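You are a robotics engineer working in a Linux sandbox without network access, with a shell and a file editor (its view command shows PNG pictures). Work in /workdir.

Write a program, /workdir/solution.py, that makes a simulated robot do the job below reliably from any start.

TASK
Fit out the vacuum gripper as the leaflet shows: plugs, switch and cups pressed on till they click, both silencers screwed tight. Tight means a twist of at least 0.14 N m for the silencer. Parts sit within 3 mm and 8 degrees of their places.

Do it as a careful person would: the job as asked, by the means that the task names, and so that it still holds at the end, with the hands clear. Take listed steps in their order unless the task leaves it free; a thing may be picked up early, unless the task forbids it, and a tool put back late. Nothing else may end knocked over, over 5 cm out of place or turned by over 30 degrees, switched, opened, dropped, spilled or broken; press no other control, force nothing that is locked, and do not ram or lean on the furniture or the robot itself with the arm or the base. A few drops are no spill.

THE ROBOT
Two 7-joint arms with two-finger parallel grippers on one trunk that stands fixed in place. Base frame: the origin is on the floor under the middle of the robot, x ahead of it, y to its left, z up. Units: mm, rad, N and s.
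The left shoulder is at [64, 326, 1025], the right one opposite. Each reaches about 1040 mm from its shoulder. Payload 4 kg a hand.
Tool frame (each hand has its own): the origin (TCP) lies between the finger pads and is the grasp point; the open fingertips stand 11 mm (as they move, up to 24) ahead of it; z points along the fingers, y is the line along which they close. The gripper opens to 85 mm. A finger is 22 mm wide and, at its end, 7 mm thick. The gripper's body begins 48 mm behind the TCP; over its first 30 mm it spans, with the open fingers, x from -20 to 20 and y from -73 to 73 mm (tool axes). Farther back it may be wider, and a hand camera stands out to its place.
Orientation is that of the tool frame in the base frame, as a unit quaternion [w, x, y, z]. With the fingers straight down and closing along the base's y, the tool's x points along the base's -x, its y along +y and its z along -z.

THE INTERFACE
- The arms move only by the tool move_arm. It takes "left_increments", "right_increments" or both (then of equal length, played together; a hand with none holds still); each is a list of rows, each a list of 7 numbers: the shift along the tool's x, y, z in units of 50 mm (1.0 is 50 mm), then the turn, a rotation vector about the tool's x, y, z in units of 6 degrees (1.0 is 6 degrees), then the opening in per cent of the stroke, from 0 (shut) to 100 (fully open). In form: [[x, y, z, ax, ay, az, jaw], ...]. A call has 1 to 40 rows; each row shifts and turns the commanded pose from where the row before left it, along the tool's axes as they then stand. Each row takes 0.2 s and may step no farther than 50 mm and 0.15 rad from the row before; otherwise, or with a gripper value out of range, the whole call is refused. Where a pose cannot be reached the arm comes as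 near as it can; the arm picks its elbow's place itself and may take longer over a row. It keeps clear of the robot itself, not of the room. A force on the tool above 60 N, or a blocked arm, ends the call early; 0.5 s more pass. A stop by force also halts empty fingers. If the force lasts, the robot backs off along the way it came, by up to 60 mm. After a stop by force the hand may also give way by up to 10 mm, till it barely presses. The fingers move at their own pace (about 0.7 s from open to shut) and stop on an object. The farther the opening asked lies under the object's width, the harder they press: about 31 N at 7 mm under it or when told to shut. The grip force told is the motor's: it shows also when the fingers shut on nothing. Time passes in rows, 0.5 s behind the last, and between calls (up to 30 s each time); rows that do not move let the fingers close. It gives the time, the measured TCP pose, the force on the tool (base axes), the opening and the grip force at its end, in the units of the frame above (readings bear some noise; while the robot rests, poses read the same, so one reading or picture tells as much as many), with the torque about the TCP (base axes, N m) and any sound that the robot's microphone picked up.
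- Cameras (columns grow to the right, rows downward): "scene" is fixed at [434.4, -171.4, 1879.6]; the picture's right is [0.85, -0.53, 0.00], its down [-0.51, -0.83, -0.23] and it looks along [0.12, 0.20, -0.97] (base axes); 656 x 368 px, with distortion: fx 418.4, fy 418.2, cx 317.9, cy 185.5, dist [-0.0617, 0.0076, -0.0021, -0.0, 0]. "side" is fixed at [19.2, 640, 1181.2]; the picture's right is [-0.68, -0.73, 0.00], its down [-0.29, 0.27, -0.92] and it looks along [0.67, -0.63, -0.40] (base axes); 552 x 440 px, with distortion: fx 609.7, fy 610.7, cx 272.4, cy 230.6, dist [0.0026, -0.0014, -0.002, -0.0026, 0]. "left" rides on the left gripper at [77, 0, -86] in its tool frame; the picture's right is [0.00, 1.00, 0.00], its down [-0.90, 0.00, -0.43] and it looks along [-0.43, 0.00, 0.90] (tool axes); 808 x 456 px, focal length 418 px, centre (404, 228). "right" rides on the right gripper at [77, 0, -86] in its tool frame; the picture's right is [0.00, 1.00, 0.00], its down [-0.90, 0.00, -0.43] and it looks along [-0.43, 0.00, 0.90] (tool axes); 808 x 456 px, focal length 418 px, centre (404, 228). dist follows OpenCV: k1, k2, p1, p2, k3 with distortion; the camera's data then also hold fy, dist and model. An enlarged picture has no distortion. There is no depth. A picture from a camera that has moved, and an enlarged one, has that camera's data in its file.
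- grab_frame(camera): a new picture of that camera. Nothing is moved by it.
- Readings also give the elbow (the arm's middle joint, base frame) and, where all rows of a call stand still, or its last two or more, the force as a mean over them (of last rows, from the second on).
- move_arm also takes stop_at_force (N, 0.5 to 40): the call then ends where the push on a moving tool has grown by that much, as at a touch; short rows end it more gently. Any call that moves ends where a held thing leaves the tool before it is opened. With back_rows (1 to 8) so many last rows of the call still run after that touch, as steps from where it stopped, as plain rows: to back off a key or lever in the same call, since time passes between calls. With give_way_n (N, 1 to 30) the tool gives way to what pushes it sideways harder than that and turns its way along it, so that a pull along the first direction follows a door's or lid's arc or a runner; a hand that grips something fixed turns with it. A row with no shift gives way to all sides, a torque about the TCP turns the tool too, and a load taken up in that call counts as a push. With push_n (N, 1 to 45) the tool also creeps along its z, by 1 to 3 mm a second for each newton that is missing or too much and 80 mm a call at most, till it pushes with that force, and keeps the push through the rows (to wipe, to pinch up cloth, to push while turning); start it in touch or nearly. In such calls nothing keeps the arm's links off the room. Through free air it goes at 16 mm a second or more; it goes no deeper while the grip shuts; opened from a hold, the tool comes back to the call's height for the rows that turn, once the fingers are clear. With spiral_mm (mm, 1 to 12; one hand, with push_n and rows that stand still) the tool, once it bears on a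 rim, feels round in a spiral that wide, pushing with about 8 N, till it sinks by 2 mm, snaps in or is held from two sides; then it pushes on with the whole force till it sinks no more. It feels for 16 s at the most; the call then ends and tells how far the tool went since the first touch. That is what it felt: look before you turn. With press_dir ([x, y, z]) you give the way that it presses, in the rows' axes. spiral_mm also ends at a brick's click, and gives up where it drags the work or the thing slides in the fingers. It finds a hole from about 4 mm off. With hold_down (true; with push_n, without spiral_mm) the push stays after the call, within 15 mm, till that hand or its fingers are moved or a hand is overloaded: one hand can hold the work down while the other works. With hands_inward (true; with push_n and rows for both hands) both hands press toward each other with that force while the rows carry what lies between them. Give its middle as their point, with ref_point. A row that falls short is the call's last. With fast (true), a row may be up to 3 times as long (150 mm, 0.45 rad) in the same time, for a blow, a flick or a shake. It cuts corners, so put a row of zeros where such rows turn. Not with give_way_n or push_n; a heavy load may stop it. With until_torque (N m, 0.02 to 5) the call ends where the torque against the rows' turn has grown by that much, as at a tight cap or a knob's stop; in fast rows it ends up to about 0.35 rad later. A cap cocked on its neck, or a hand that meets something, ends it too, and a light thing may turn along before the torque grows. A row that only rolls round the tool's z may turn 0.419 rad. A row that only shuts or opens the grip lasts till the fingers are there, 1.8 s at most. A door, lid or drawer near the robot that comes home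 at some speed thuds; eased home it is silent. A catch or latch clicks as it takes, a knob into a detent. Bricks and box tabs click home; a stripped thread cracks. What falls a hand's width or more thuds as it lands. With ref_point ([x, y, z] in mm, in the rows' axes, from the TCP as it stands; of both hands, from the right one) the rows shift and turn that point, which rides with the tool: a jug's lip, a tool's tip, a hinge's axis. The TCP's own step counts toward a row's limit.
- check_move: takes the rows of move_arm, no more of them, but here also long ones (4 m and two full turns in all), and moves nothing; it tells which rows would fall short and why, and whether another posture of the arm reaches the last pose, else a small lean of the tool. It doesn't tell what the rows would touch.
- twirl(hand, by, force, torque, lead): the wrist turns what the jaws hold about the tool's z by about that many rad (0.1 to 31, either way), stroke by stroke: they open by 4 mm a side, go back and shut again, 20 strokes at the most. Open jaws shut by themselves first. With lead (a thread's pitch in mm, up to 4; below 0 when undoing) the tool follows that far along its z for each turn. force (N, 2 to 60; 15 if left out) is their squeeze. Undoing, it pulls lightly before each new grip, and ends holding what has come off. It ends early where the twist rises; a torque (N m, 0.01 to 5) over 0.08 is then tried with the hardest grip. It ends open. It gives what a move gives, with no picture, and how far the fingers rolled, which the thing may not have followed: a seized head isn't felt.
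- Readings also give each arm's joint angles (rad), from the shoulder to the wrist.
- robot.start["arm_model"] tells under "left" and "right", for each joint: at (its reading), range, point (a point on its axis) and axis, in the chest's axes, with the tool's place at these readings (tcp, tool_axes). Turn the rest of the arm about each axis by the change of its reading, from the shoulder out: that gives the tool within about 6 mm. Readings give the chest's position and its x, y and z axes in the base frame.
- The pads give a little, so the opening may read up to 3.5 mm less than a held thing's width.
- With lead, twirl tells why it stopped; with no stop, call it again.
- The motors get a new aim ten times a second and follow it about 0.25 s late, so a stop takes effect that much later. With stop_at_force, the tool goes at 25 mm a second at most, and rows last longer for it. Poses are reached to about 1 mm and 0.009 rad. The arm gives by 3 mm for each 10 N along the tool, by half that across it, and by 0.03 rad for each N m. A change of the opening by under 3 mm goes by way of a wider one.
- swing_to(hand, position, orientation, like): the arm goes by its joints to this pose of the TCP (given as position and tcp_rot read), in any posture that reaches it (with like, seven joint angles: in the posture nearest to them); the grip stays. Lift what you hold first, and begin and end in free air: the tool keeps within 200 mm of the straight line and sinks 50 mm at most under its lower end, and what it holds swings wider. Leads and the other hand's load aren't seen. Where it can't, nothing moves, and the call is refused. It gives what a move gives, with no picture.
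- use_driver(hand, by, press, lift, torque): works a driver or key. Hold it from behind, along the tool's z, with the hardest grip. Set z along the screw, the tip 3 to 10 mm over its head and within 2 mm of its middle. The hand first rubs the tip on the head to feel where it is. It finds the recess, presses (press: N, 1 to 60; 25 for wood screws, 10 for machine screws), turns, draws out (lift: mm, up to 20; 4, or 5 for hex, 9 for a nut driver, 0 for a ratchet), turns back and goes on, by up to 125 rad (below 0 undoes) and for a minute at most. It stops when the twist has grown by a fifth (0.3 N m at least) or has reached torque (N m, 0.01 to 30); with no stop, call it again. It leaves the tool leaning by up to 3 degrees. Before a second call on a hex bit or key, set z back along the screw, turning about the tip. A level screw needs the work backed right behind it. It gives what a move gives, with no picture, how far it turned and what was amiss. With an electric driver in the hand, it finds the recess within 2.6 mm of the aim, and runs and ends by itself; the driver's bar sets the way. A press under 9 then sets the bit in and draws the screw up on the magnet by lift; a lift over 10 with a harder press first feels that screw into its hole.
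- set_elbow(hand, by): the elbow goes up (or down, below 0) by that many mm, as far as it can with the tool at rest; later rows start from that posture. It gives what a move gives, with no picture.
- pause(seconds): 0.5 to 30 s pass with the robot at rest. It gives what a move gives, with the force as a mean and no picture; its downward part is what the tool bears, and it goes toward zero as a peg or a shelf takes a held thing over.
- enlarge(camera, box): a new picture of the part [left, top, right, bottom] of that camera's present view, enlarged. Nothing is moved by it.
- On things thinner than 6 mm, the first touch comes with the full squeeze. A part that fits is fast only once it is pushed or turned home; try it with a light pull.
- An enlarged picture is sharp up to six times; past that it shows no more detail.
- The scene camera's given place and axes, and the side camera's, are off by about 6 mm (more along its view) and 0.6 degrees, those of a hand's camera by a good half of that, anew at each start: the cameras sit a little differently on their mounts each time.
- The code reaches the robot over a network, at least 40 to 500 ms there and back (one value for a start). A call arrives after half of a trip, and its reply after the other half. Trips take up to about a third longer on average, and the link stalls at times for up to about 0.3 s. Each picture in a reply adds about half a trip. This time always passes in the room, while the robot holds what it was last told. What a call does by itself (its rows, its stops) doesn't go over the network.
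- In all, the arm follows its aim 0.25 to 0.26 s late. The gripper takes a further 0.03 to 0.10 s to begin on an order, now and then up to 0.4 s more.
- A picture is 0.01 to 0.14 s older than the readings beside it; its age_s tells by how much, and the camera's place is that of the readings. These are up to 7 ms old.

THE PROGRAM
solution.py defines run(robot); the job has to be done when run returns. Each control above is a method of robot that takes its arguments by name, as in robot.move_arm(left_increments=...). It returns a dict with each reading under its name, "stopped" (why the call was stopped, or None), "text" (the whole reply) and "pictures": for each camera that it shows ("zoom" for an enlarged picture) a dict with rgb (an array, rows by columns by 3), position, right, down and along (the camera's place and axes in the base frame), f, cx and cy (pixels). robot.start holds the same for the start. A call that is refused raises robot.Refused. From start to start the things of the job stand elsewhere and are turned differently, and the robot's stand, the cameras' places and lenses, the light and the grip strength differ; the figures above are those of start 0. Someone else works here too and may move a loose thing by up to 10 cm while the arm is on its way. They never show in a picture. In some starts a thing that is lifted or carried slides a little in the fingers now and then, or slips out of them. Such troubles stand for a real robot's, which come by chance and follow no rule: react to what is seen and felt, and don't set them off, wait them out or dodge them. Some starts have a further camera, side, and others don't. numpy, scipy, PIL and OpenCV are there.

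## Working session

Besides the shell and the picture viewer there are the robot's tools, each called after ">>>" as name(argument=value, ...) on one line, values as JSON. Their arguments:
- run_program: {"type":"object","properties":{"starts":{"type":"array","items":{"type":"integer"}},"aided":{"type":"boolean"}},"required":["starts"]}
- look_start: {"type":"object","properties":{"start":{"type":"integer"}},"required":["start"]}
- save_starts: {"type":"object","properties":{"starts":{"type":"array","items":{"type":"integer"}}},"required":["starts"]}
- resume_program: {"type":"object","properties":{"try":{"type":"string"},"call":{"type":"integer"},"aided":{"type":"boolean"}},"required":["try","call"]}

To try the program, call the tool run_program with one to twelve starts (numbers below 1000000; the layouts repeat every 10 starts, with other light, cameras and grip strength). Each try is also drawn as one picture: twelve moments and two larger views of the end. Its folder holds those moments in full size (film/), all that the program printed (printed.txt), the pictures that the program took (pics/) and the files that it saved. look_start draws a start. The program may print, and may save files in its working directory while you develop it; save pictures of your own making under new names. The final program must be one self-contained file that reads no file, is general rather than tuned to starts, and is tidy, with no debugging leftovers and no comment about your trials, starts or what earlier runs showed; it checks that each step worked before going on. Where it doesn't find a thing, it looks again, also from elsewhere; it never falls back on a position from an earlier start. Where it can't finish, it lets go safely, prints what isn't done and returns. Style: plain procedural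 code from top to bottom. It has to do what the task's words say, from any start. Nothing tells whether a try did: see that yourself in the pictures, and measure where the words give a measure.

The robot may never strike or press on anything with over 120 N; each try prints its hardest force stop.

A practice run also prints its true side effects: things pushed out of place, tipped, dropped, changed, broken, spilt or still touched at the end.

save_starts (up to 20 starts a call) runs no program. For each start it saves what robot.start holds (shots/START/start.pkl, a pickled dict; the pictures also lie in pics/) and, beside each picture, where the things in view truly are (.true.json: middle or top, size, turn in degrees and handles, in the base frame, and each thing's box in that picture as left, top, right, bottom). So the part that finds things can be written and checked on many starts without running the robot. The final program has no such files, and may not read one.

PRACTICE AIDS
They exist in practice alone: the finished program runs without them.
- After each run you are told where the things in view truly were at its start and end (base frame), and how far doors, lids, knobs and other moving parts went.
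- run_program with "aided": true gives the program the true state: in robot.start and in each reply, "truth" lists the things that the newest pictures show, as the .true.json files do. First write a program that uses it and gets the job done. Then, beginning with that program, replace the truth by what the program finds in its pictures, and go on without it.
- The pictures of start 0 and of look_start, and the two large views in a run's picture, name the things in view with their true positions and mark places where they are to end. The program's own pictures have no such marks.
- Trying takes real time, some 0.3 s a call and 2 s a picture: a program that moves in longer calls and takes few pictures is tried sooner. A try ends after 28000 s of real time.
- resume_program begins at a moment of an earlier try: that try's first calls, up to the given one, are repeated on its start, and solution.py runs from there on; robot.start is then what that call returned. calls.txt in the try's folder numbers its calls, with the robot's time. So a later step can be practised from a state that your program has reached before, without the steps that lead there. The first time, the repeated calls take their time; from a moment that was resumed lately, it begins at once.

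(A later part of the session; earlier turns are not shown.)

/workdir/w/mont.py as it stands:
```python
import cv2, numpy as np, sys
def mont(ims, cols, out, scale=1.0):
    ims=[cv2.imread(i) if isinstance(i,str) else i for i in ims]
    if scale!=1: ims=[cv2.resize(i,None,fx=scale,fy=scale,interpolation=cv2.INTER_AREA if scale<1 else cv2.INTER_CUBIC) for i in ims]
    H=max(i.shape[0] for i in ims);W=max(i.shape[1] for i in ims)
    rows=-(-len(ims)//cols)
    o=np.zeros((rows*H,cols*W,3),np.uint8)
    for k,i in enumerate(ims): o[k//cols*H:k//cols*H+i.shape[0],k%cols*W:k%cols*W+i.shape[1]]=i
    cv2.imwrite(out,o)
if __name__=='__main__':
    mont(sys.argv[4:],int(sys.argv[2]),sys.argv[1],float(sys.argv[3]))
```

View /workdir/w/a.png

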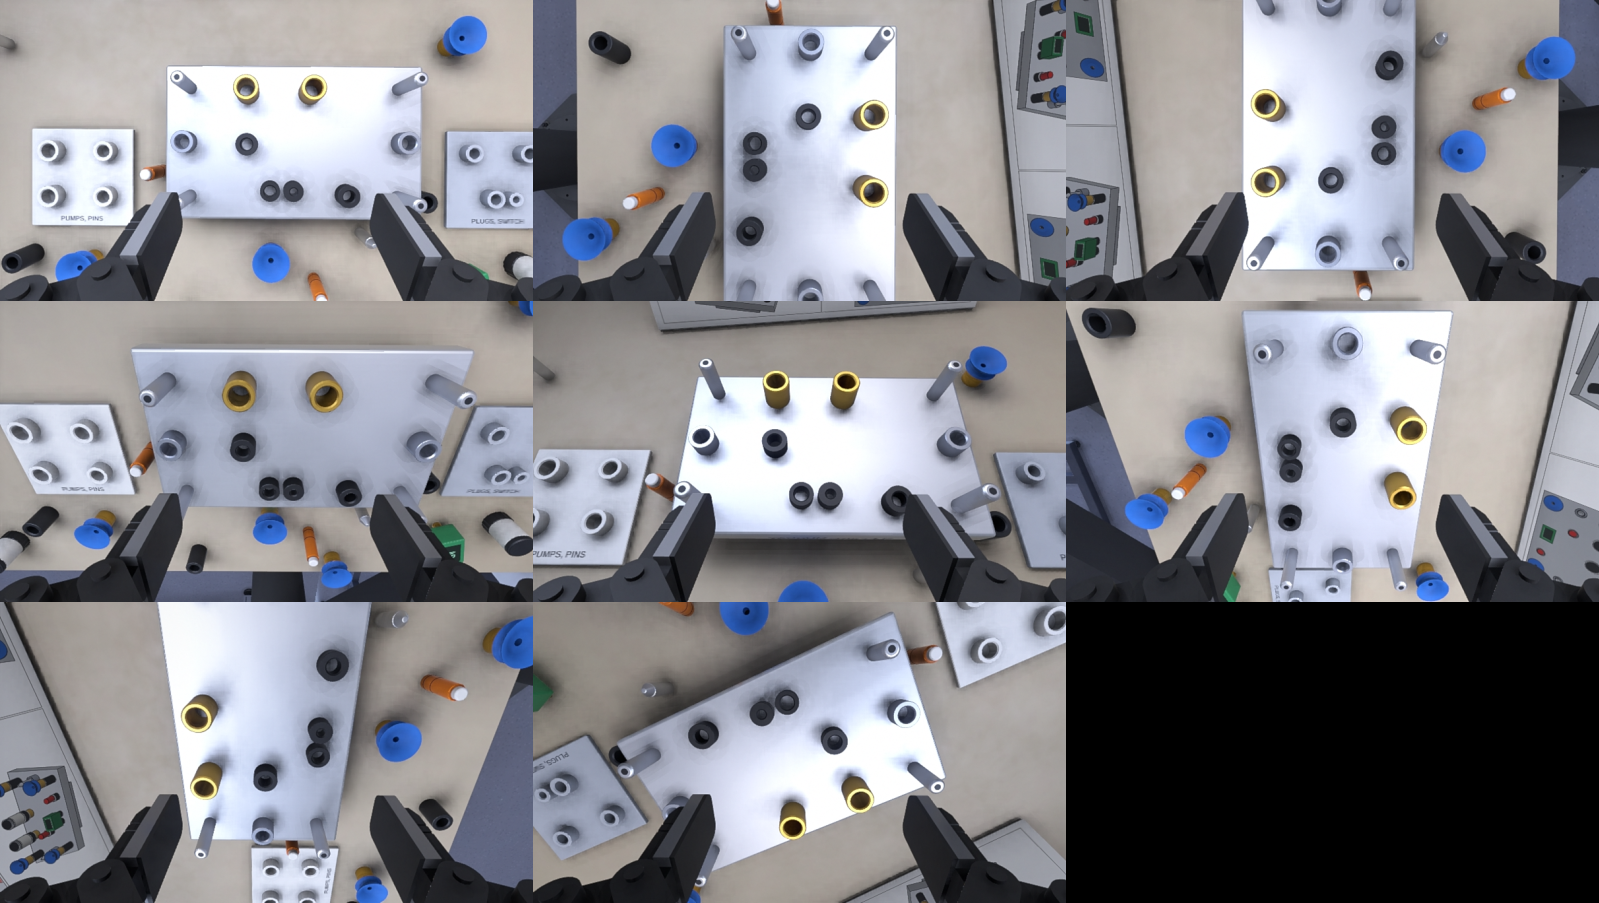

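```bash
cd /workdir; cat > w/vis.py <<'EOF'
import numpy as np, cv2, pickle
from scipy.spatial.transform import Rotation as Rot
from scipy.optimize import least_squares
np.set_printoptions(precision=3,suppress=True,linewidth=160)
def rot(v): return cv2.Rodrigues(np.asarray(v,float))[0]
def mkview(p,use_tcp=False):
    C=np.stack([p['right'],p['down'],p['along']],1); u,_,vt=np.linalg.svd(C); C=u@vt
    c=np.array(p['position'],float)
    if use_tcp:
        t,R=p['tool']; c=t+R@np.array([77,0,-86.]); a=np.arcsin(0.4301)
        C=R@np.array([[0,1,0],[-np.cos(a),0,-np.sin(a)],[-np.sin(a),0,np.cos(a)]]).T
    img=cv2.GaussianBlur(np.sqrt(p['rgb'].astype(np.float32)),(0,0),0.8)
    return dict(c0=c,C0=C,c=c,C=C,f=p['f'],cx=p['cx'],cy=p['cy'],rgb=p['rgb'],img=img,tool=p.get('tool'),opening=p.get('opening'),cam=p.get('cam'))
def mount(v,m):
    v['c']=v['c0']+v['C0']@m[:3]; v['C']=v['C0']@rot(m[3:6]); return v
def project(v,P):
    d=(P-v['c'])@v['C']; return d[...,:2]/d[...,2:]*v['f']+[v['cx'],v['cy']]
NR=48
ANG=np.arange(NR)*2*np.pi/NR
def ring(r,z,x=0,y=0): return np.stack([x+r*np.cos(ANG),y+r*np.sin(ANG),z+0*ANG],1)
def box(x0,x1,y0,y1,z0,z1): return np.array([[x,y,z] for x in(x0,x1) for y in(y0,y1) for z in(z0,z1)],float)
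def finger_boxes(op):
    y=op/2+7.7; z=-77.5+np.sqrt(57.5**2-(y-13.2)**2); out=[]
    for s in(1,-1):
        out.append(box(-11.5,11.5,s*(op/2-1),s*(op/2+8),z+5,z+45.5))
        out.append(np.vstack([box(-12,12,s*(op/2+2),s*(op/2+14),z+25,z+40),box(-14,14,s*(op/2+1),s*(y+26),z-14,z+5)]))
        out.append(np.vstack([box(-20.5,20.5,s*(y-7),s*(y+7),z-7,z+7),box(-20.5,20.5,s*6,s*20,-85,-70)]))
        out.append(np.vstack([box(-14,14,s*(y+10),s*(y+26),z-14,z+2),box(-14,14,s*30,s*(y+22),-90,-70)]))
    return out
def finger_mask(v):
    m=np.zeros(v['rgb'].shape[:2],np.uint8)
    if v['tool'] is None: return m
    t,R=v['tool']
    for b in finger_boxes(v['opening']):
        P=b@R.T+t; P=P[((P-v['c'])@v['C'])[:,2]>3]
        if len(P)>2: cv2.fillConvexPoly(m,cv2.convexHull(np.clip(project(v,P),-2e4,2e4).astype(np.int32)),1)
    return m
def contours(v,pieces,use,step=6):
    """pieces far-to-near order is found by caller. returns (piece, i0, i1, w), normals"""
    H,W=v['rgb'].shape[:2]; lab=np.full((H,W),-1,np.int16); hs=[]
    for k,P in enumerate(pieces):
        uv=project(v,P); h=cv2.convexHull(uv.astype(np.float32),returnPoints=False)[:,0]; hs.append((uv,h))
        cv2.fillConvexPoly(lab,np.round(uv[h]*16).astype(np.int32),k,shift=4)
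    if 'mask' not in v: v['mask']=cv2.dilate(finger_mask(v),np.ones((9,9),np.uint8))
    lab[v['mask']>0]=9999
    out=[]
    for k,(uv,h) in enumerate(hs):
        if not use[k]: continue
        a,b=h,np.roll(h,-1); L=np.linalg.norm(uv[b]-uv[a],axis=1); cum=np.r_[0,np.cumsum(L)]
        s=np.arange(step/2,cum[-1],step); e=np.searchsorted(cum,s)-1; w=(s-cum[e])/L[e]
        q=uv[a[e]]*(1-w[:,None])+uv[b[e]]*w[:,None]; t=(uv[b]-uv[a])[e]/L[e,None]; n=np.stack([t[:,1],-t[:,0]],1)
        ok=(q[:,0]>8)&(q[:,0]<W-8)&(q[:,1]>8)&(q[:,1]<H-8)
        qi=np.clip(np.round(q+2.5*n).astype(int),0,[W-1,H-1]); qj=np.clip(np.round(q-2.5*n).astype(int),0,[W-1,H-1])
        ok&=(lab[qi[:,1],qi[:,0]]<k)&(lab[qj[:,1],qj[:,0]]<=k)
        out.append((k,a[e][ok],b[e][ok],w[ok],n[ok],q[ok]))
    return out
def search(v,q,n,rng):
    s=np.arange(-rng-1,rng+1.01,0.5); g=(q[:,None]+n[:,None]*s[None,:,None]).astype(np.float32)
    I=cv2.remap(v['img'],g[...,0],g[...,1],cv2.INTER_LINEAR,borderMode=cv2.BORDER_REPLICATE)
    G=np.linalg.norm(I[:,2:]-I[:,:-2],axis=2); s=s[1:-1]
    Wt=G*np.exp(-0.5*(s/rng)**2); Wt[:,[0,-1]]=0; Wt[:,1:-1]*=(G[:,1:-1]>=G[:,2:])&(G[:,1:-1]>=G[:,:-2])
    j=np.clip(Wt.argmax(1),1,len(s)-2); i=np.arange(len(j)); a,b,c=G[i,j-1],G[i,j],G[i,j+1]
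    off=s[j]+0.5*np.clip(0.5*(a-c)/np.minimum(a-2*b+c,-1e-6),-.5,.5)
    return off,Wt[i,j]
def draw(v,pieces,use,scale=1):
    im=cv2.resize(v['rgb'][...,::-1],None,fx=scale,fy=scale,interpolation=cv2.INTER_CUBIC).copy()
    for k,a,b,w,n,q in contours(v,pieces,use,4):
        for p in q: cv2.circle(im,tuple(np.round((p*scale+(scale-1)/2)*16).astype(int)),8,(255,0,255),-1,cv2.LINE_AA,4)
    return im
EOF
cat > w/bodyfit.py <<'EOF'
import sys; sys.path.insert(0,'/workdir/w')
from vis import *
from mont import mont
G=dict(pu=102,pv=52,ph=44,pr=6,pr2=2.5,bu=104,bv=0,bh=14,br=10.5,r1u=-45,r2u=14,rv=48,rh=25,rr=10.5,g1u=50,g1v=-48,g2u=-45,g2v=0,gh=12,gr=10,slu=-24,ssu=-2,sv=-46,sr=10,sh=12,U=116,V=68)
keys=list(G)
def model(g):
    o=[]
    def cyl(u,v,r,h,ch): o.append([np.vstack([ring(r,0,u,v),ring(r,h-ch,u,v),ring(r-ch,h,u,v)])])
    for a in(1,-1):
        for b in(1,-1): cyl(a*g['pu'],b*g['pv'],g['pr'],g['ph'],1.5); o[-1].append(ring(g['pr2'],g['ph'],a*g['pu'],b*g['pv']))
        cyl(a*g['bu'],g['bv'],g['br'],g['bh'],.5)
    for u in('r1u','r2u'): cyl(g[u],g['rv'],g['rr'],g['rh'],1)
    cyl(g['g1u'],g['g1v'],g['gr'],g['gh'],.3);cyl(g['g2u'],g['g2v'],g['gr'],g['gh'],.3)
    cyl(g['slu'],g['sv'],g['sr'],g['sh'],.3);cyl(g['ssu'],g['sv'],g['sr'],g['sh'],.3)
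    return [box(-g['U'],g['U'],-g['V'],g['V'],-20,0)]+[p for q in o for p in q]
def unpack(x):
    g=dict(zip(keys,x[12:12+len(keys)])); R=rot([x[4],x[5],0])@rot([0,0,x[3]])
    return [P@R.T+x[:3] for P in model(g)],x[6:12]
if __name__=='__main__':
    tcp=int(sys.argv[1])
    L=pickle.load(open('runs/006_start7/log.pkl','rb'))
    V=[mkview(p,tcp) for p in L]
    x=np.r_[524,-486,786,np.radians(-135),0,0,np.zeros(6),[G[k] for k in keys]]
    if len(sys.argv)>2:
        pieces,m=unpack(x); mont([draw(mount(v,m),pieces,[1]*99) for v in V[0:16:4]],2,'w/a.png'); sys.exit()
    x0=x.copy()
    for it,(rng,vs,free) in enumerate([(12,V[0::4],4),(8,V[0::4],12),(6,V[0::4],99),(4,V[0::4],99),(3,V[0::4],99),(4,V[2::4]+V[3::4],99),(3,V[2::4]+V[3::4],99),(2,V[2::4]+V[3::4],99),(2,V[2::4]+V[3::4],99)]):
        pieces,m=unpack(x); obs=[]
        for v in vs:
            mount(v,m); v.pop('mask',0); o=[]
            for k,a,b,w,n,q in contours(v,pieces,[1]*99):
                if len(q)==0: continue
                off,s=search(v,q,n,rng); ok=s>0.25
                o.append((k,a[ok],b[ok],w[ok],n[ok],((q*n).sum(1)+off)[ok]))
            obs.append(o)
        nf=min(free,len(x))
        def res(y,split=False):
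            xx=x.copy();xx[:nf]=y; pieces,m=unpack(xx); r=[]
            for v,o in zip(vs,obs):
                mount(v,m)
                r.append(np.concatenate([(project(v,pieces[k][a]*(1-w[:,None])+pieces[k][b]*w[:,None])*n).sum(1)-d for k,a,b,w,n,d in o]))
            if split: return r
            return np.concatenate(r+[xx[4:6]*1e4,xx[6:9]/3,xx[9:12]/.006,(xx[12:]-x0[12:])/3])
        x[:nf]=least_squares(res,x[:nf],loss='soft_l1',f_scale=0.5,x_scale='jac',max_nfev=15).x
        print(it,np.median(abs(res(x[:nf]))),x[:12])
    print([round(float(np.median(abs(r))),2) for r in res(x,True)])
    print({k:round(float(a),2) for k,a in zip(keys,x[12:])})
    pieces,m=unpack(x); mont([draw(mount(v,m),pieces,[1]*99) for v in (V[2],V[3],V[18],V[19])],2,'w/a.png')
    pickle.dump(x,open('w/bodyx.pkl','wb'))
EOF
python3 w/bodyfit.py 0 1
```

```text
(no output)
```

View /workdir/w/a.png

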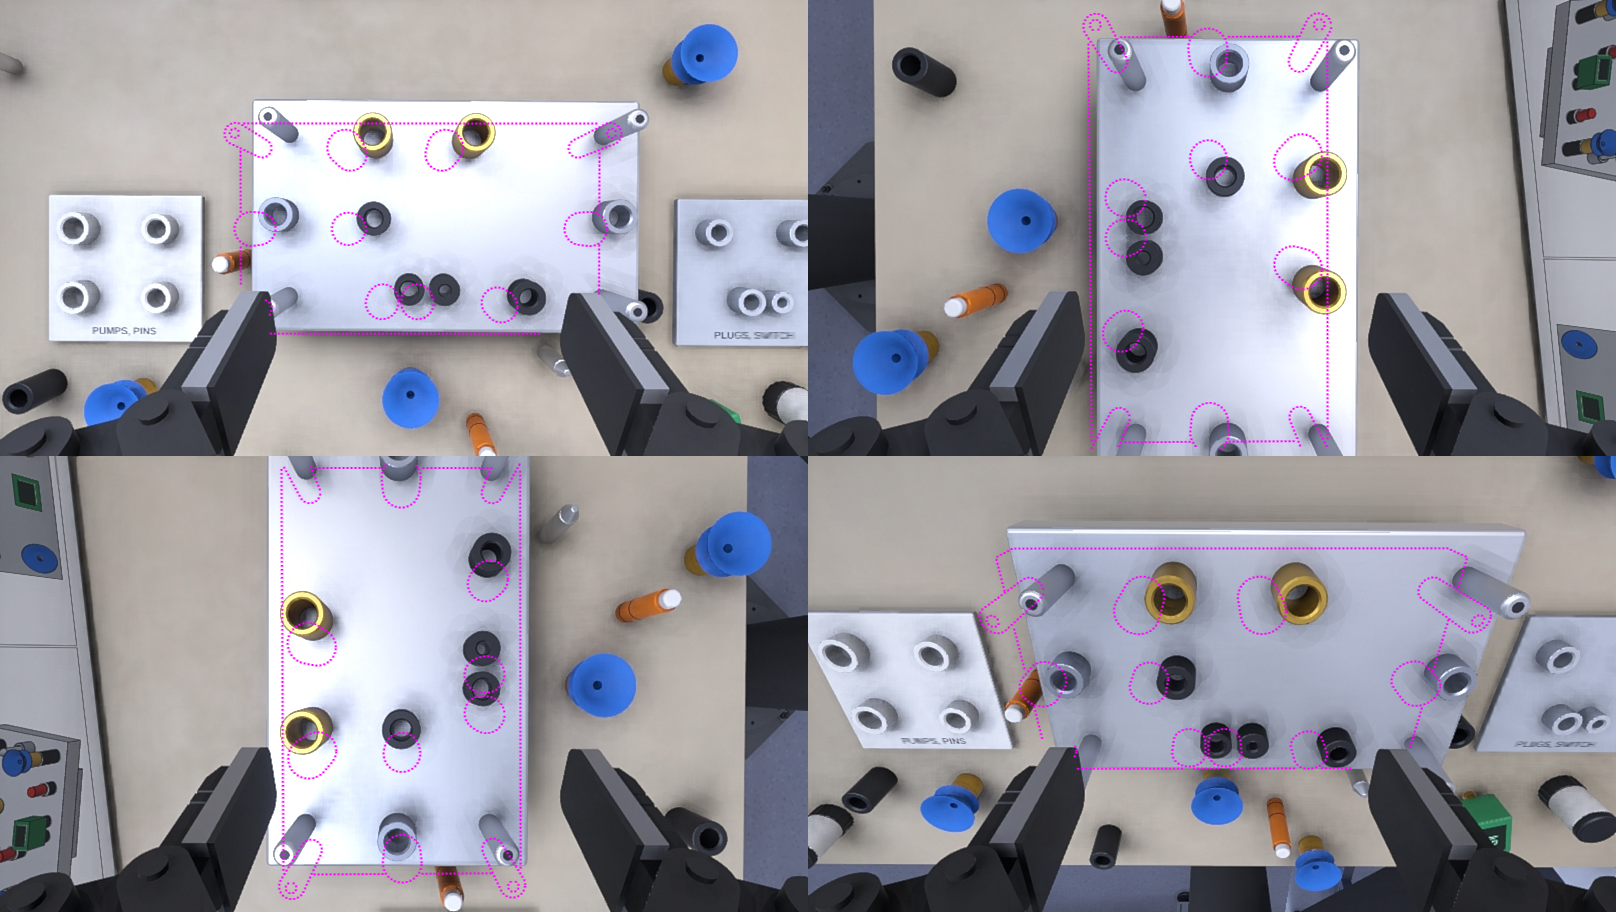

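```bash
cd /workdir; sed -i 's/x=np.r_\[524,-486,786/x=np.r_[518.3,-503,786/; s/U=116,V=68/U=120,V=72/' w/bodyfit.py; time python3 w/bodyfit.py 1 | tail -4; python3 w/bodyfit.py 0
```

```text
7 0.5122156979322815 [ 519.266 -498.683  790.088   -2.357    0.005    0.007   -4.674    1.532   -9.406   -0.002    0.      -0.004]
8 0.5000113761013658 [ 519.252 -498.644  790.149   -2.359    0.005    0.007   -4.561    1.559   -9.18    -0.002   -0.      -0.003]
[0.36, 0.41, 0.44, 0.46, 0.74, 0.71, 0.32, 0.47, 0.37, 0.48, 0.52, 0.65, 0.67, 0.67, 0.37, 0.54]
{'pu': 102.99, 'pv': 53.62, 'ph': 43.54, 'pr': 6.13, 'pr2': 2.47, 'bu': 107.21, 'bv': 0.34, 'bh': 10.67, 'br': 10.8, 'r1u': -46.32, 'r2u': 15.56, 'rv': 49.85, 'rh': 21.09, 'rr': 11.75, 'g1u': 51.47, 'g1v': -51.15, 'g2u': -46.36, 'g2v': -1.78, 'gh': 14.0, 'gr': 10.71, 'slu': -23.62, 'ssu': -0.97, 'sv': -47.1, 'sr': 9.73, 'sh': 11.57, 'U': 126.88, 'V': 75.71}
0 4.176483969217486 [ 518.89  -501.681  788.167   -2.357    0.       0.       0.       0.       0.       0.       0.       0.   ]
1 2.5869171191841076 [ 519.045 -500.15   790.566   -2.358   -0.      -0.       0.043    2.458   -2.089    0.006   -0.009   -0.002]
2 0.8827053607901973 [ 519.574 -499.161  790.771   -2.355    0.       0.      -2.17     1.844   -7.025    0.      -0.007   -0.008]
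3 0.3905279788413054 [ 519.886 -498.619  790.205   -2.358    0.       0.003   -3.915    1.53    -3.809   -0.001   -0.002   -0.005]
4 0.41603695150411113 [ 519.99  -498.49   789.412   -2.359    0.       0.003   -4.278    1.568   -0.755   -0.001   -0.      -0.004]
5 0.6179051982760484 [ 519.95  -498.618  790.071   -2.358    0.002    0.006   -4.531    1.363   -2.399   -0.001    0.      -0.005]
6 0.5122166984981007 [ 519.93  -498.707  790.221   -2.358    0.003    0.007   -4.479    1.412   -3.243   -0.001    0.      -0.005]
7 0.46623010962326816 [ 519.964 -498.628  790.275   -2.358    0.003    0.008   -4.39     1.459   -2.48    -0.001   -0.      -0.005]
8 0.4633553266987178 [ 520.    -498.552  790.29    -2.359    0.004    0.008   -4.35     1.485   -1.64    -0.001   -0.      -0.004]
[0.38, 0.28, 0.29, 0.76, 0.63, 0.41, 0.51, 0.39, 0.32, 0.34, 0.46, 1.0, 0.51, 0.57, 0.49, 0.47]
{'pu': 99.83, 'pv': 51.93, 'ph': 42.36, 'pr': 5.93, 'pr2': 2.37, 'bu': 104.0, 'bv': 0.33, 'bh': 10.33, 'br': 10.42, 'r1u': -44.93, 'r2u': 15.1, 'rv': 48.35, 'rh': 20.73, 'rr': 11.38, 'g1u': 49.98, 'g1v': -49.62, 'g2u': -44.96, 'g2v': -1.73, 'gh': 13.68, 'gr': 10.39, 'slu': -22.9, 'ssu': -0.92, 'sv': -45.7, 'sr': 9.42, 'sh': 11.46, 'U': 122.98, 'V': 73.44}
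real	0m24.976s
user	0m29.436s
sys	0m0.585s
```

View /workdir/w/a.png

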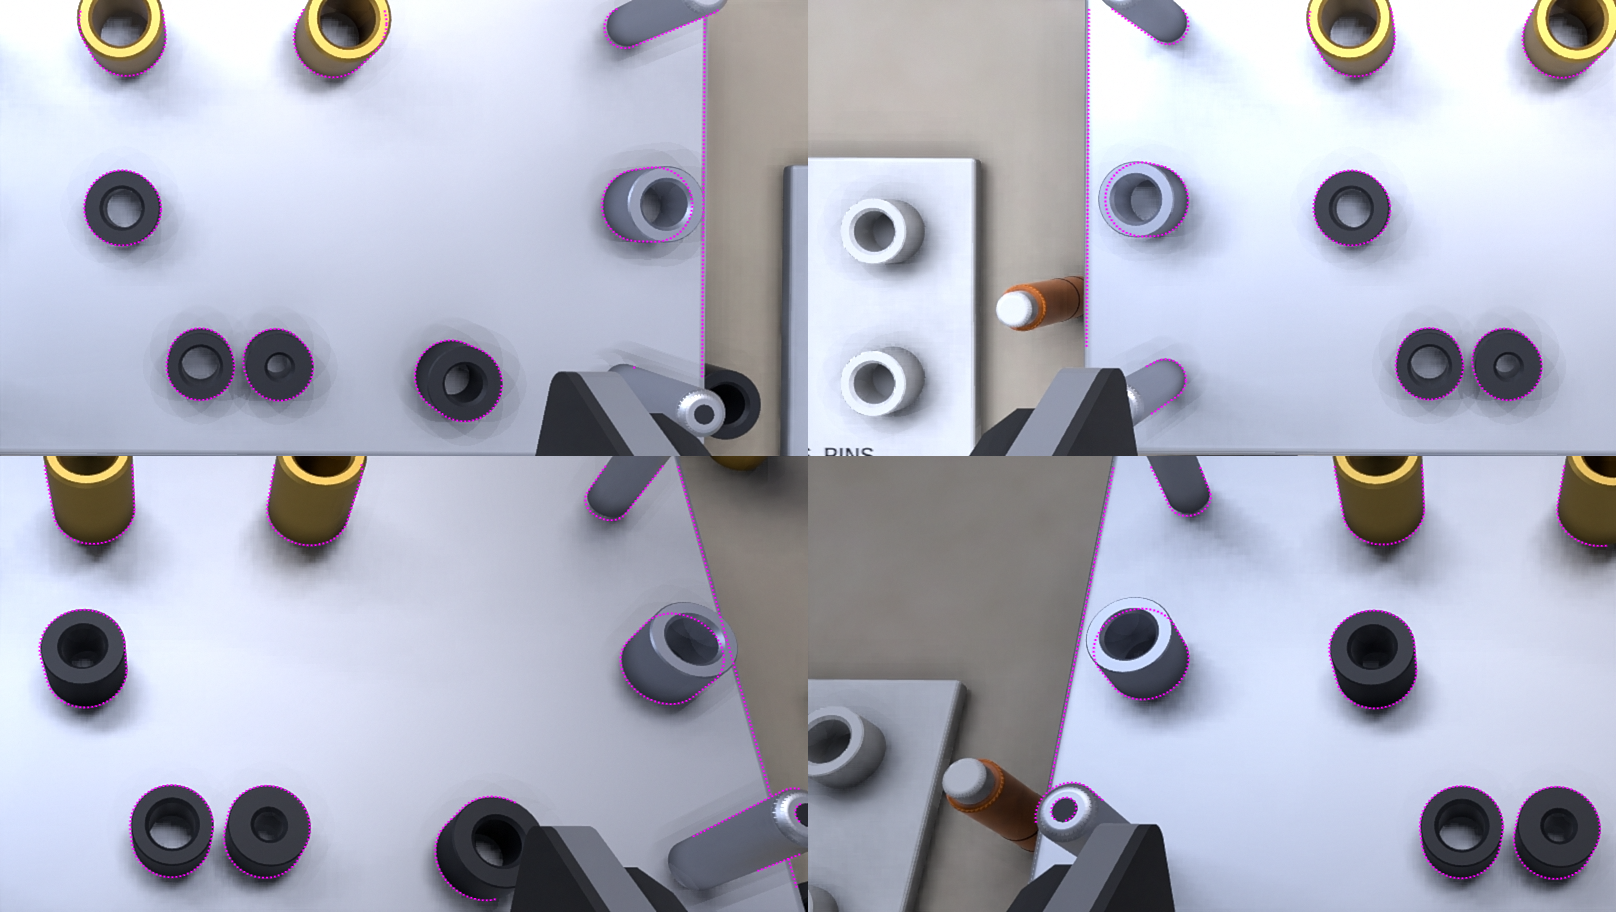

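```bash
cd /workdir; cat > w/bodyfit2.py <<'EOF'
import sys; sys.path.insert(0,'/workdir/w')
from bodyfit import *
G.update(pu=100,pv=52,ph=42,pr=6,pr2=2.4,bu=104,bv=0,bh=15,br=10.4,r1u=-45,r2u=15,rv=48,rh=25,rr=11.4,g1u=50,g1v=-50,g2u=-45,g2v=-2,gh=14,gr=10.4,slu=-23,ssu=-1,sv=-46,sr=9.4,sh=12,U=123,V=73)
L=pickle.load(open('runs/006_start7/log.pkl','rb'))
V=[mkview(p) for p in L]; VT=[mkview(p,1) for p in L]
m0=np.array([-4.35,1.5,-1.6,-.001,0,-.0045]); B=np.array([520,-498.6,790.]); RB=rot([0,0,np.radians(-135)])
x=np.r_[[G[k] for k in keys],np.tile(m0,8)]; n0=len(keys); x0=x.copy()
def un(x): return [P@RB.T+B for P in model(dict(zip(keys,x)))],x[n0:].reshape(8,6)
for it,(rng,ids) in enumerate([(4,[0]),(3,[0]),(4,[0,2,3]),(3,[0,2,3]),(2,[0,2,3]),(2,[0,2,3])]):
    pieces,m=un(x); obs=[]
    for g in range(8):
      for j in ids:
        v=V[4*g+j]; mount(v,m[g]); o=[]
        for k,a,b,w,n,q in contours(v,pieces,[1]*99):
            if len(q)==0: continue
            off,s=search(v,q,n,rng); ok=s>0.25
            o.append((k,a[ok],b[ok],w[ok],n[ok],((q*n).sum(1)+off)[ok]))
        off=np.r_[0,np.cumsum([len(p) for p in pieces])]
        obs.append((v,g,np.concatenate([off[k]+a for k,a,*_ in o]),np.concatenate([off[k]+b for k,a,b,*_ in o]),*[np.concatenate([t[i] for t in o]) for i in(3,4,5)]))
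    def res(x,split=0):
        pieces,m=un(x); P=np.vstack(pieces); r=[]
        for v,g,a,b,w,n,d in obs:
            mount(v,m[g]); r.append((project(v,P[a]*(1-w[:,None])+P[b]*w[:,None])*n).sum(1)-d)
        if split: return r
        return np.concatenate(r+[(x[:n0]-x0[:n0])/3,[(x[0]-100)*100]])
    x=least_squares(res,x,loss='soft_l1',f_scale=0.4,x_scale='jac',max_nfev=10).x
    print(it,np.median(abs(res(x))))
print({k:round(float(a),2) for k,a in zip(keys,x)})
pieces,m=un(x); print(m*[1,1,1,1000,1000,1000])
mont([draw(V[i],pieces,[1]*99) for i in (6,11,14,27)],2,'w/a.png')
# rigid fit: true camera poses (body frame) against given and tcp-derived
for name,W in(('given',V),('tcp',VT)):
    def r2(y):
        R=rot([y[4],y[5],y[3]]); r=[]
        for g in range(8):
            v=mount(dict(V[4*g]),m[g]); c=R@(v['c']-B)+B+y[:3]; C=R@v['C']
            w=mount(dict(W[4*g]),y[6:12]); pt=np.array([0,0,230.])
            r+=[(c+C@pt)-(w['c']+w['C']@pt),Rot.from_matrix(C@w['C'].T).as_rotvec()*150]
        return np.concatenate(r+[y[6:9]*0.03])
    y=least_squares(r2,np.zeros(12)).x; print(name,y[:3],y[3:6]*1000,y[6:9],y[9:]*1000,'\n',r2(y)[:-3].reshape(8,6))
EOF
python3 w/bodyfit2.py
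```

```text
0 0.29126191892032693
1 0.31408988697398854
2 0.34749367309649415
3 0.3479060514532648
4 0.32870398638755205
5 0.3278072022303462
{'pu': 100.0, 'pv': 52.06, 'ph': 42.11, 'pr': 5.94, 'pr2': 2.4, 'bu': 104.05, 'bv': 0.26, 'bh': 16.28, 'br': 10.42, 'r1u': -44.97, 'r2u': 15.06, 'rv': 48.27, 'rh': 26.32, 'rr': 11.37, 'g1u': 49.97, 'g1v': -49.74, 'g2u': -45.0, 'g2v': -1.78, 'gh': 13.72, 'gr': 10.38, 'slu': -22.97, 'ssu': -0.99, 'sv': -45.79, 'sr': 9.42, 'sh': 11.5, 'U': 123.06, 'V': 73.5}
[[ -4.657   3.702  -1.086   7.365   0.627  -6.361]
 [ -7.256   2.155  -1.21    1.982  11.753  -6.229]
 [ -1.694   0.948  -1.568  -2.424 -11.265  -6.905]
 [ -3.495   0.763  -1.271  -3.348  -2.698  -7.695]
 [ -4.301   3.325  -1.761   6.149  -1.195  -5.86 ]
 [ -7.028   0.922  -1.146  -1.901  10.755  -1.556]
 [ -2.128   0.56   -1.863  -4.519  -9.342 -10.37 ]
 [ -6.112  -0.367  -1.612  -8.409   6.738  -4.697]]
given [ 0.096 -0.038  0.368] [0.729 4.921 7.799] [-4.628  0.928 -1.806] [-3.102  0.807 -7.071] 
 [[ 0.161  0.106 -0.331 -0.349  0.037  0.005]
 [ 0.013 -0.026 -0.171  0.114 -0.531  0.008]
 [-0.067 -0.035  0.132 -0.613 -0.04   0.074]
 [-0.215 -0.175 -0.152  1.119  0.843 -0.077]
 [ 0.051  0.209  0.238  0.006 -0.06   0.076]
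 [ 0.041 -0.002 -0.291 -0.34  -0.16   0.005]
 [-0.01   0.009  0.401 -0.226 -0.109 -0.095]
 [ 0.026 -0.086  0.173  0.332 -0.003  0.005]]
tcp [-0.308  0.385  0.115] [1.994 5.765 5.827] [-4.759  1.181 -1.915] [-2.967  1.197 -6.927] 
 [[ 0.116  0.016 -0.086 -0.345  0.075  0.014]
 [ 0.09   0.044 -0.012  0.095 -0.445 -0.106]
 [ 0.076 -0.021  0.291 -0.67  -0.235  0.302]
 [-0.265 -0.031 -0.309  1.116  0.978  0.057]
 [-0.026  0.206  0.097  0.007  0.019 -0.084]
 [ 0.127 -0.199  0.009 -0.296 -0.264  0.068]
 [ 0.04  -0.019  0.134 -0.397 -0.147 -0.159]
 [-0.158  0.003 -0.126  0.497 -0.004 -0.093]]
```

View /workdir/w/a.png

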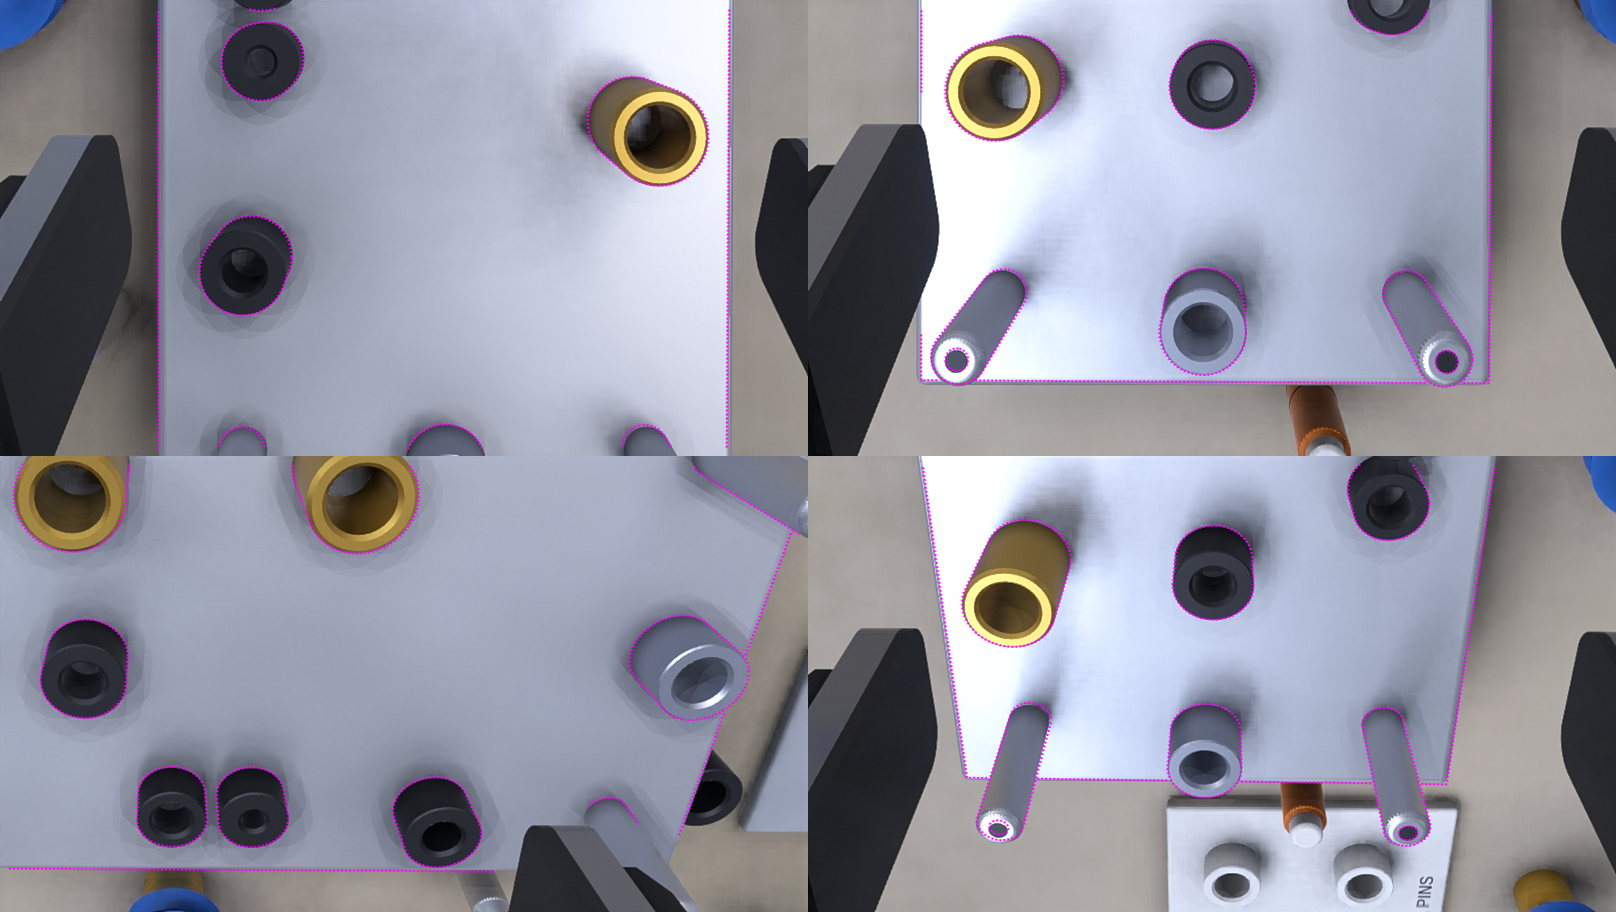

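```bash
cd /workdir; cat > w/bodyfit3.py <<'EOF'
import sys; sys.path.insert(0,'/workdir/w')
import vis
from bodyfit import *
def project(v,P):
    d=(P-v['c'])@v['C']; xy=d[...,:2]/d[...,2:]
    xy=xy*(1+v.get('df',0)+v.get('k1',0)*(xy**2).sum(-1,keepdims=True))
    return xy*v['f']+[v['cx']-.5,v['cy']-.5]
vis.project=project
G.update(pu=100,pv=52,ph=42,pr=6,pr2=2.4,bu=104,bv=0,bh=16,br=10.5,r1u=-45,r2u=15,rv=48,rh=26,rr=11.5,g1u=50,g1v=-50,g2u=-45,g2v=-2,gh=14,gr=10.5,slu=-23,ssu=-1,sv=-46,sr=9.5,sh=12,U=124,V=74)
L=pickle.load(open('runs/006_start7/log.pkl','rb'))
V=[mkview(p) for p in L]; VT=[mkview(p,1) for p in L]
m0=np.array([-4.35,1.5,-1.6,-.001,0,-.0045]); B=np.array([520,-498.6,790.]); RB=rot([0,0,np.radians(-135)])
P0=[P@RB.T+B for P in model(G)]; PP=np.vstack(P0); offs=np.r_[0,np.cumsum([len(p) for p in P0])]
use=[0]+[1]*99
x=np.r_[0,0,0,np.tile(m0,8)]
for it,(rng,ids) in enumerate([(4,[0]),(3,[0]),(4,[0,2,3]),(3,[0,2,3]),(3,[0,2,3]),(3,[0,2,3])]):
    m=x[3:].reshape(8,6); obs=[]
    for g in range(8):
      for j in ids:
        v=V[4*g+j]; mount(v,m[g]); v['df'],v['k1']=x[:2]; o=[]
        for k,a,b,w,n,q in contours(v,P0,use):
            if len(q)==0: continue
            off,s=search(v,q,n,rng); ok=(s>0.25)
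            if int(sys.argv[1]): ok&=(P0[k][a,2]>791)|(P0[k][b,2]>791)
            o.append((k,a[ok],b[ok],w[ok],n[ok],((q*n).sum(1)+off)[ok]))
        obs.append((v,g,np.concatenate([offs[k]+a for k,a,*_ in o]),np.concatenate([offs[k]+b for k,a,b,*_ in o]),*[np.concatenate([t[i] for t in o]) for i in(3,4,5)]))
    def res(x,split=0):
        m=x[3:].reshape(8,6); r=[]
        for v,g,a,b,w,n,d in obs:
            mount(v,m[g]); v['df'],v['k1']=x[:2]; r.append((project(v,PP[a]*(1-w[:,None])+PP[b]*w[:,None])*n).sum(1)-d+x[2])
        if split: return r
        return np.concatenate(r+[x[:2]*float(sys.argv[2])])
    x=least_squares(res,x,loss='cauchy',f_scale=0.5,x_scale='jac',max_nfev=10).x
print(it,np.median(abs(res(x))),x[:3]*[1000,1000,1])
m=x[3:].reshape(8,6)
for name,W in(('given',V),('tcp',VT)):
    def r2(y):
        R=rot([y[4],y[5],y[3]]); r=[]
        for g in range(8):
            v=mount(dict(V[4*g]),m[g]); c=R@(v['c']-B)+B+y[:3]; C=R@v['C']
            w=mount(dict(W[4*g]),y[6:12]); pt=np.array([0,0,230.])
            r+=[(c+C@pt)-(w['c']+w['C']@pt),Rot.from_matrix(C@w['C'].T).as_rotvec()*150]
        return np.concatenate(r+[y[6:9]*0.03])
    y=least_squares(r2,np.zeros(12)).x; print(name,y[:3],y[3:6]*1000,y[6:9],y[9:]*1000,'rms',r2(y)[:-3].reshape(8,6).std(0))
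EOF
python3 w/bodyfit3.py 0 1e5; python3 w/bodyfit3.py 1 1e5;  python3 w/bodyfit3.py 1 1
```

```text
5 0.20724462989397807 [-0.     0.    -0.351]
given [ 0.208 -0.196  0.446] [-3.109 -0.451  1.084] [-4.297  1.292 -1.765] [-0.839 -1.21  -3.257] rms [0.08  0.127 0.168 0.135 0.091 0.036]
tcp [-0.196  0.227  0.193] [-1.838  0.4   -0.889] [-4.428  1.546 -1.874] [-0.702 -0.818 -3.127] rms [0.104 0.101 0.142 0.195 0.101 0.146]
5 0.20537561430817092 [-0.     0.    -0.285]
given [ 0.227 -0.187  0.196] [-3.288  0.658 -0.107] [-4.243  1.207 -1.628] [-1.165 -1.474 -3.099] rms [0.088 0.128 0.19  0.262 0.291 0.037]
tcp [-0.177  0.236 -0.057] [-2.017  1.51  -2.079] [-4.374  1.461 -1.737] [-1.028 -1.082 -2.968] rms [0.104 0.097 0.132 0.266 0.256 0.151]
5 0.20038447031392553 [-2.333  4.133 -0.279]
given [ 0.223 -0.191  0.208] [-2.72   1.127  0.252] [-4.31   1.268 -1.305] [-0.893 -1.162 -3.619] rms [0.086 0.139 0.213 0.262 0.324 0.037]
tcp [-0.181  0.233 -0.044] [-1.445  1.978 -1.72 ] [-4.442  1.522 -1.414] [-0.757 -0.77  -3.491] rms [0.101 0.097 0.145 0.255 0.3   0.154]
```

```bash
cd /workdir; sed -i "s/cx=p\['cx'\],cy=p\['cy'\]/cx=p['cx']-.5,cy=p['cy']-.5/" w/vis.py; cat > w/partfit.py <<'EOF'
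import sys; sys.path.insert(0,'/workdir/w')
from vis import *
from mont import mont
L=pickle.load(open('runs/004_start0/log.pkl','rb'))
def fr(*zr): return np.vstack([ring(r,z) for z,r in zr])
M={'cup':(0,[533,308],(180,330,160,215),dict(rb=11,zb=15,r1=17,z1=20,r2=11,z2=25,r3=19.5,rh=3,zh=25),lambda g:[fr((0,g['rb']-.7),(.7,g['rb']),(g['zb'],g['rb'])),fr((g['zb'],g['rb']),(g['z1'],g['r1']),(g['z2'],g['r2'])),fr((g['z2'],g['r2']),(34,g['r3'])),fr((34,g['r3']-.5)),fr((g['zh'],g['rh']))]),
'cart':(3,[581,74],0,dict(r=7,z1=5,z2=17,z3=45,rc=5),lambda g:[fr((0,g['r']-1),(1,g['r']),(g['z1'],g['r'])),fr((g['z1'],g['r']),(g['z2'],g['r'])),fr((g['z2'],g['r']),(g['z3']-.7,g['r']),(g['z3'],g['r']-.7)),fr((g['z3'],g['rc']),(51,g['rc']),(52,g['rc']-1))]),
'sil':(3,[565,129],0,dict(r=15,z1=11,r1=14.3,z2=37,r2=14.5),lambda g:[fr((0,g['r']),(g['z1'],g['r'])),fr((g['z1'],g['r1']),(g['z2'],g['r1'])),fr((g['z2'],g['r2']),(42.5,g['r2']),(44,g['r2']-1.5))]),
'pin':(4,[593,8],0,dict(r=6,z1=36,r2=2),lambda g:[fr((0,g['r']-1),(1,g['r']),(g['z1'],g['r']),(46,g['r2']))]),
'sleeve':(4,[516,10],0,dict(r=10.5,rh=7.5),lambda g:[fr((0,g['r']),(30,g['r'])),fr((30,g['rh']))]),
'plug':(5,[927,-241],0,dict(rs=5,z1=11,r=8),lambda g:[fr((0,g['rs']-1),(1,g['rs']),(g['z1'],g['rs'])),fr((g['z1'],g['r']),(29.3,g['r']),(30,g['r']-.7))])}
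foot={'cup':(275,308),'cart':(391,204),'sil':(271,315),'pin':(267,306),'sleeve':(488,413),'plug':(272,262)}
ims=[]
for name,(i,xy,_,G,f) in M.items():
    v=mkview(L[i]); keys=list(G); P=np.r_[xy,740.]
    d=(np.array(foot[name])-project(v,P))/v['f']*((P-v['c'])@v['C'][:,2])
    x=np.r_[d,[G[k] for k in keys]]; x0=x.copy()
    def un(x): return [p+P+v['C'][:,:2]@x[:2] for p in f(dict(zip(keys,x[2:])))]
    for rng,nf in((14,2),(10,2),(10,99),(8,99),(6,99),(4,99),(3,99)):
        obs=[]
        for k,a,b,w,n,q in contours(v,un(x),[1]*9,3):
            if len(q): off,s=search(v,q,n,rng); ok=s>.2; obs.append((k,a[ok],b[ok],w[ok],n[ok],((q*n).sum(1)+off)[ok]))
        def res(y):
            xx=x.copy();xx[:nf]=y;pc=un(xx)
            return np.concatenate([(project(v,pc[k][a]*(1-w[:,None])+pc[k][b]*w[:,None])*n).sum(1)-d for k,a,b,w,n,d in obs]+[(xx-x0)[2:]*.3])
        x[:nf]=least_squares(res,x[:nf],loss='soft_l1',f_scale=1).x
    print(name,{k:round(float(a),2) for k,a in zip(keys,x[2:])})
    u,vv=project(v,un(x)[0].mean(0)+[0,0,15]).astype(int); u=np.clip(u,130,552-130); vv=np.clip(vv,140,443-140)
    ims.append(draw(v,un(x),[1]*9,2)[2*vv-280:2*vv+280,2*u-260:2*u+260])
mont(ims,3,'w/a.png')
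EOF
python3 w/partfit.py
```

```text
cup {'rb': 10.92, 'zb': 16.19, 'r1': 16.86, 'z1': 20.61, 'r2': 12.71, 'z2': 25.87, 'r3': 19.89, 'rh': 2.89, 'zh': 25.12}
cart {'r': 6.8, 'z1': 5.78, 'z2': 17.73, 'z3': 46.01, 'rc': 5.05}
sil {'r': 15.26, 'z1': 11.94, 'r1': 14.43, 'z2': 37.64, 'r2': 14.34}
pin {'r': 5.55, 'z1': 39.19, 'r2': 2.87}
sleeve {'r': 10.77, 'rh': 7.27}
plug {'rs': 4.83, 'z1': 12.29, 'r': 7.62}
```

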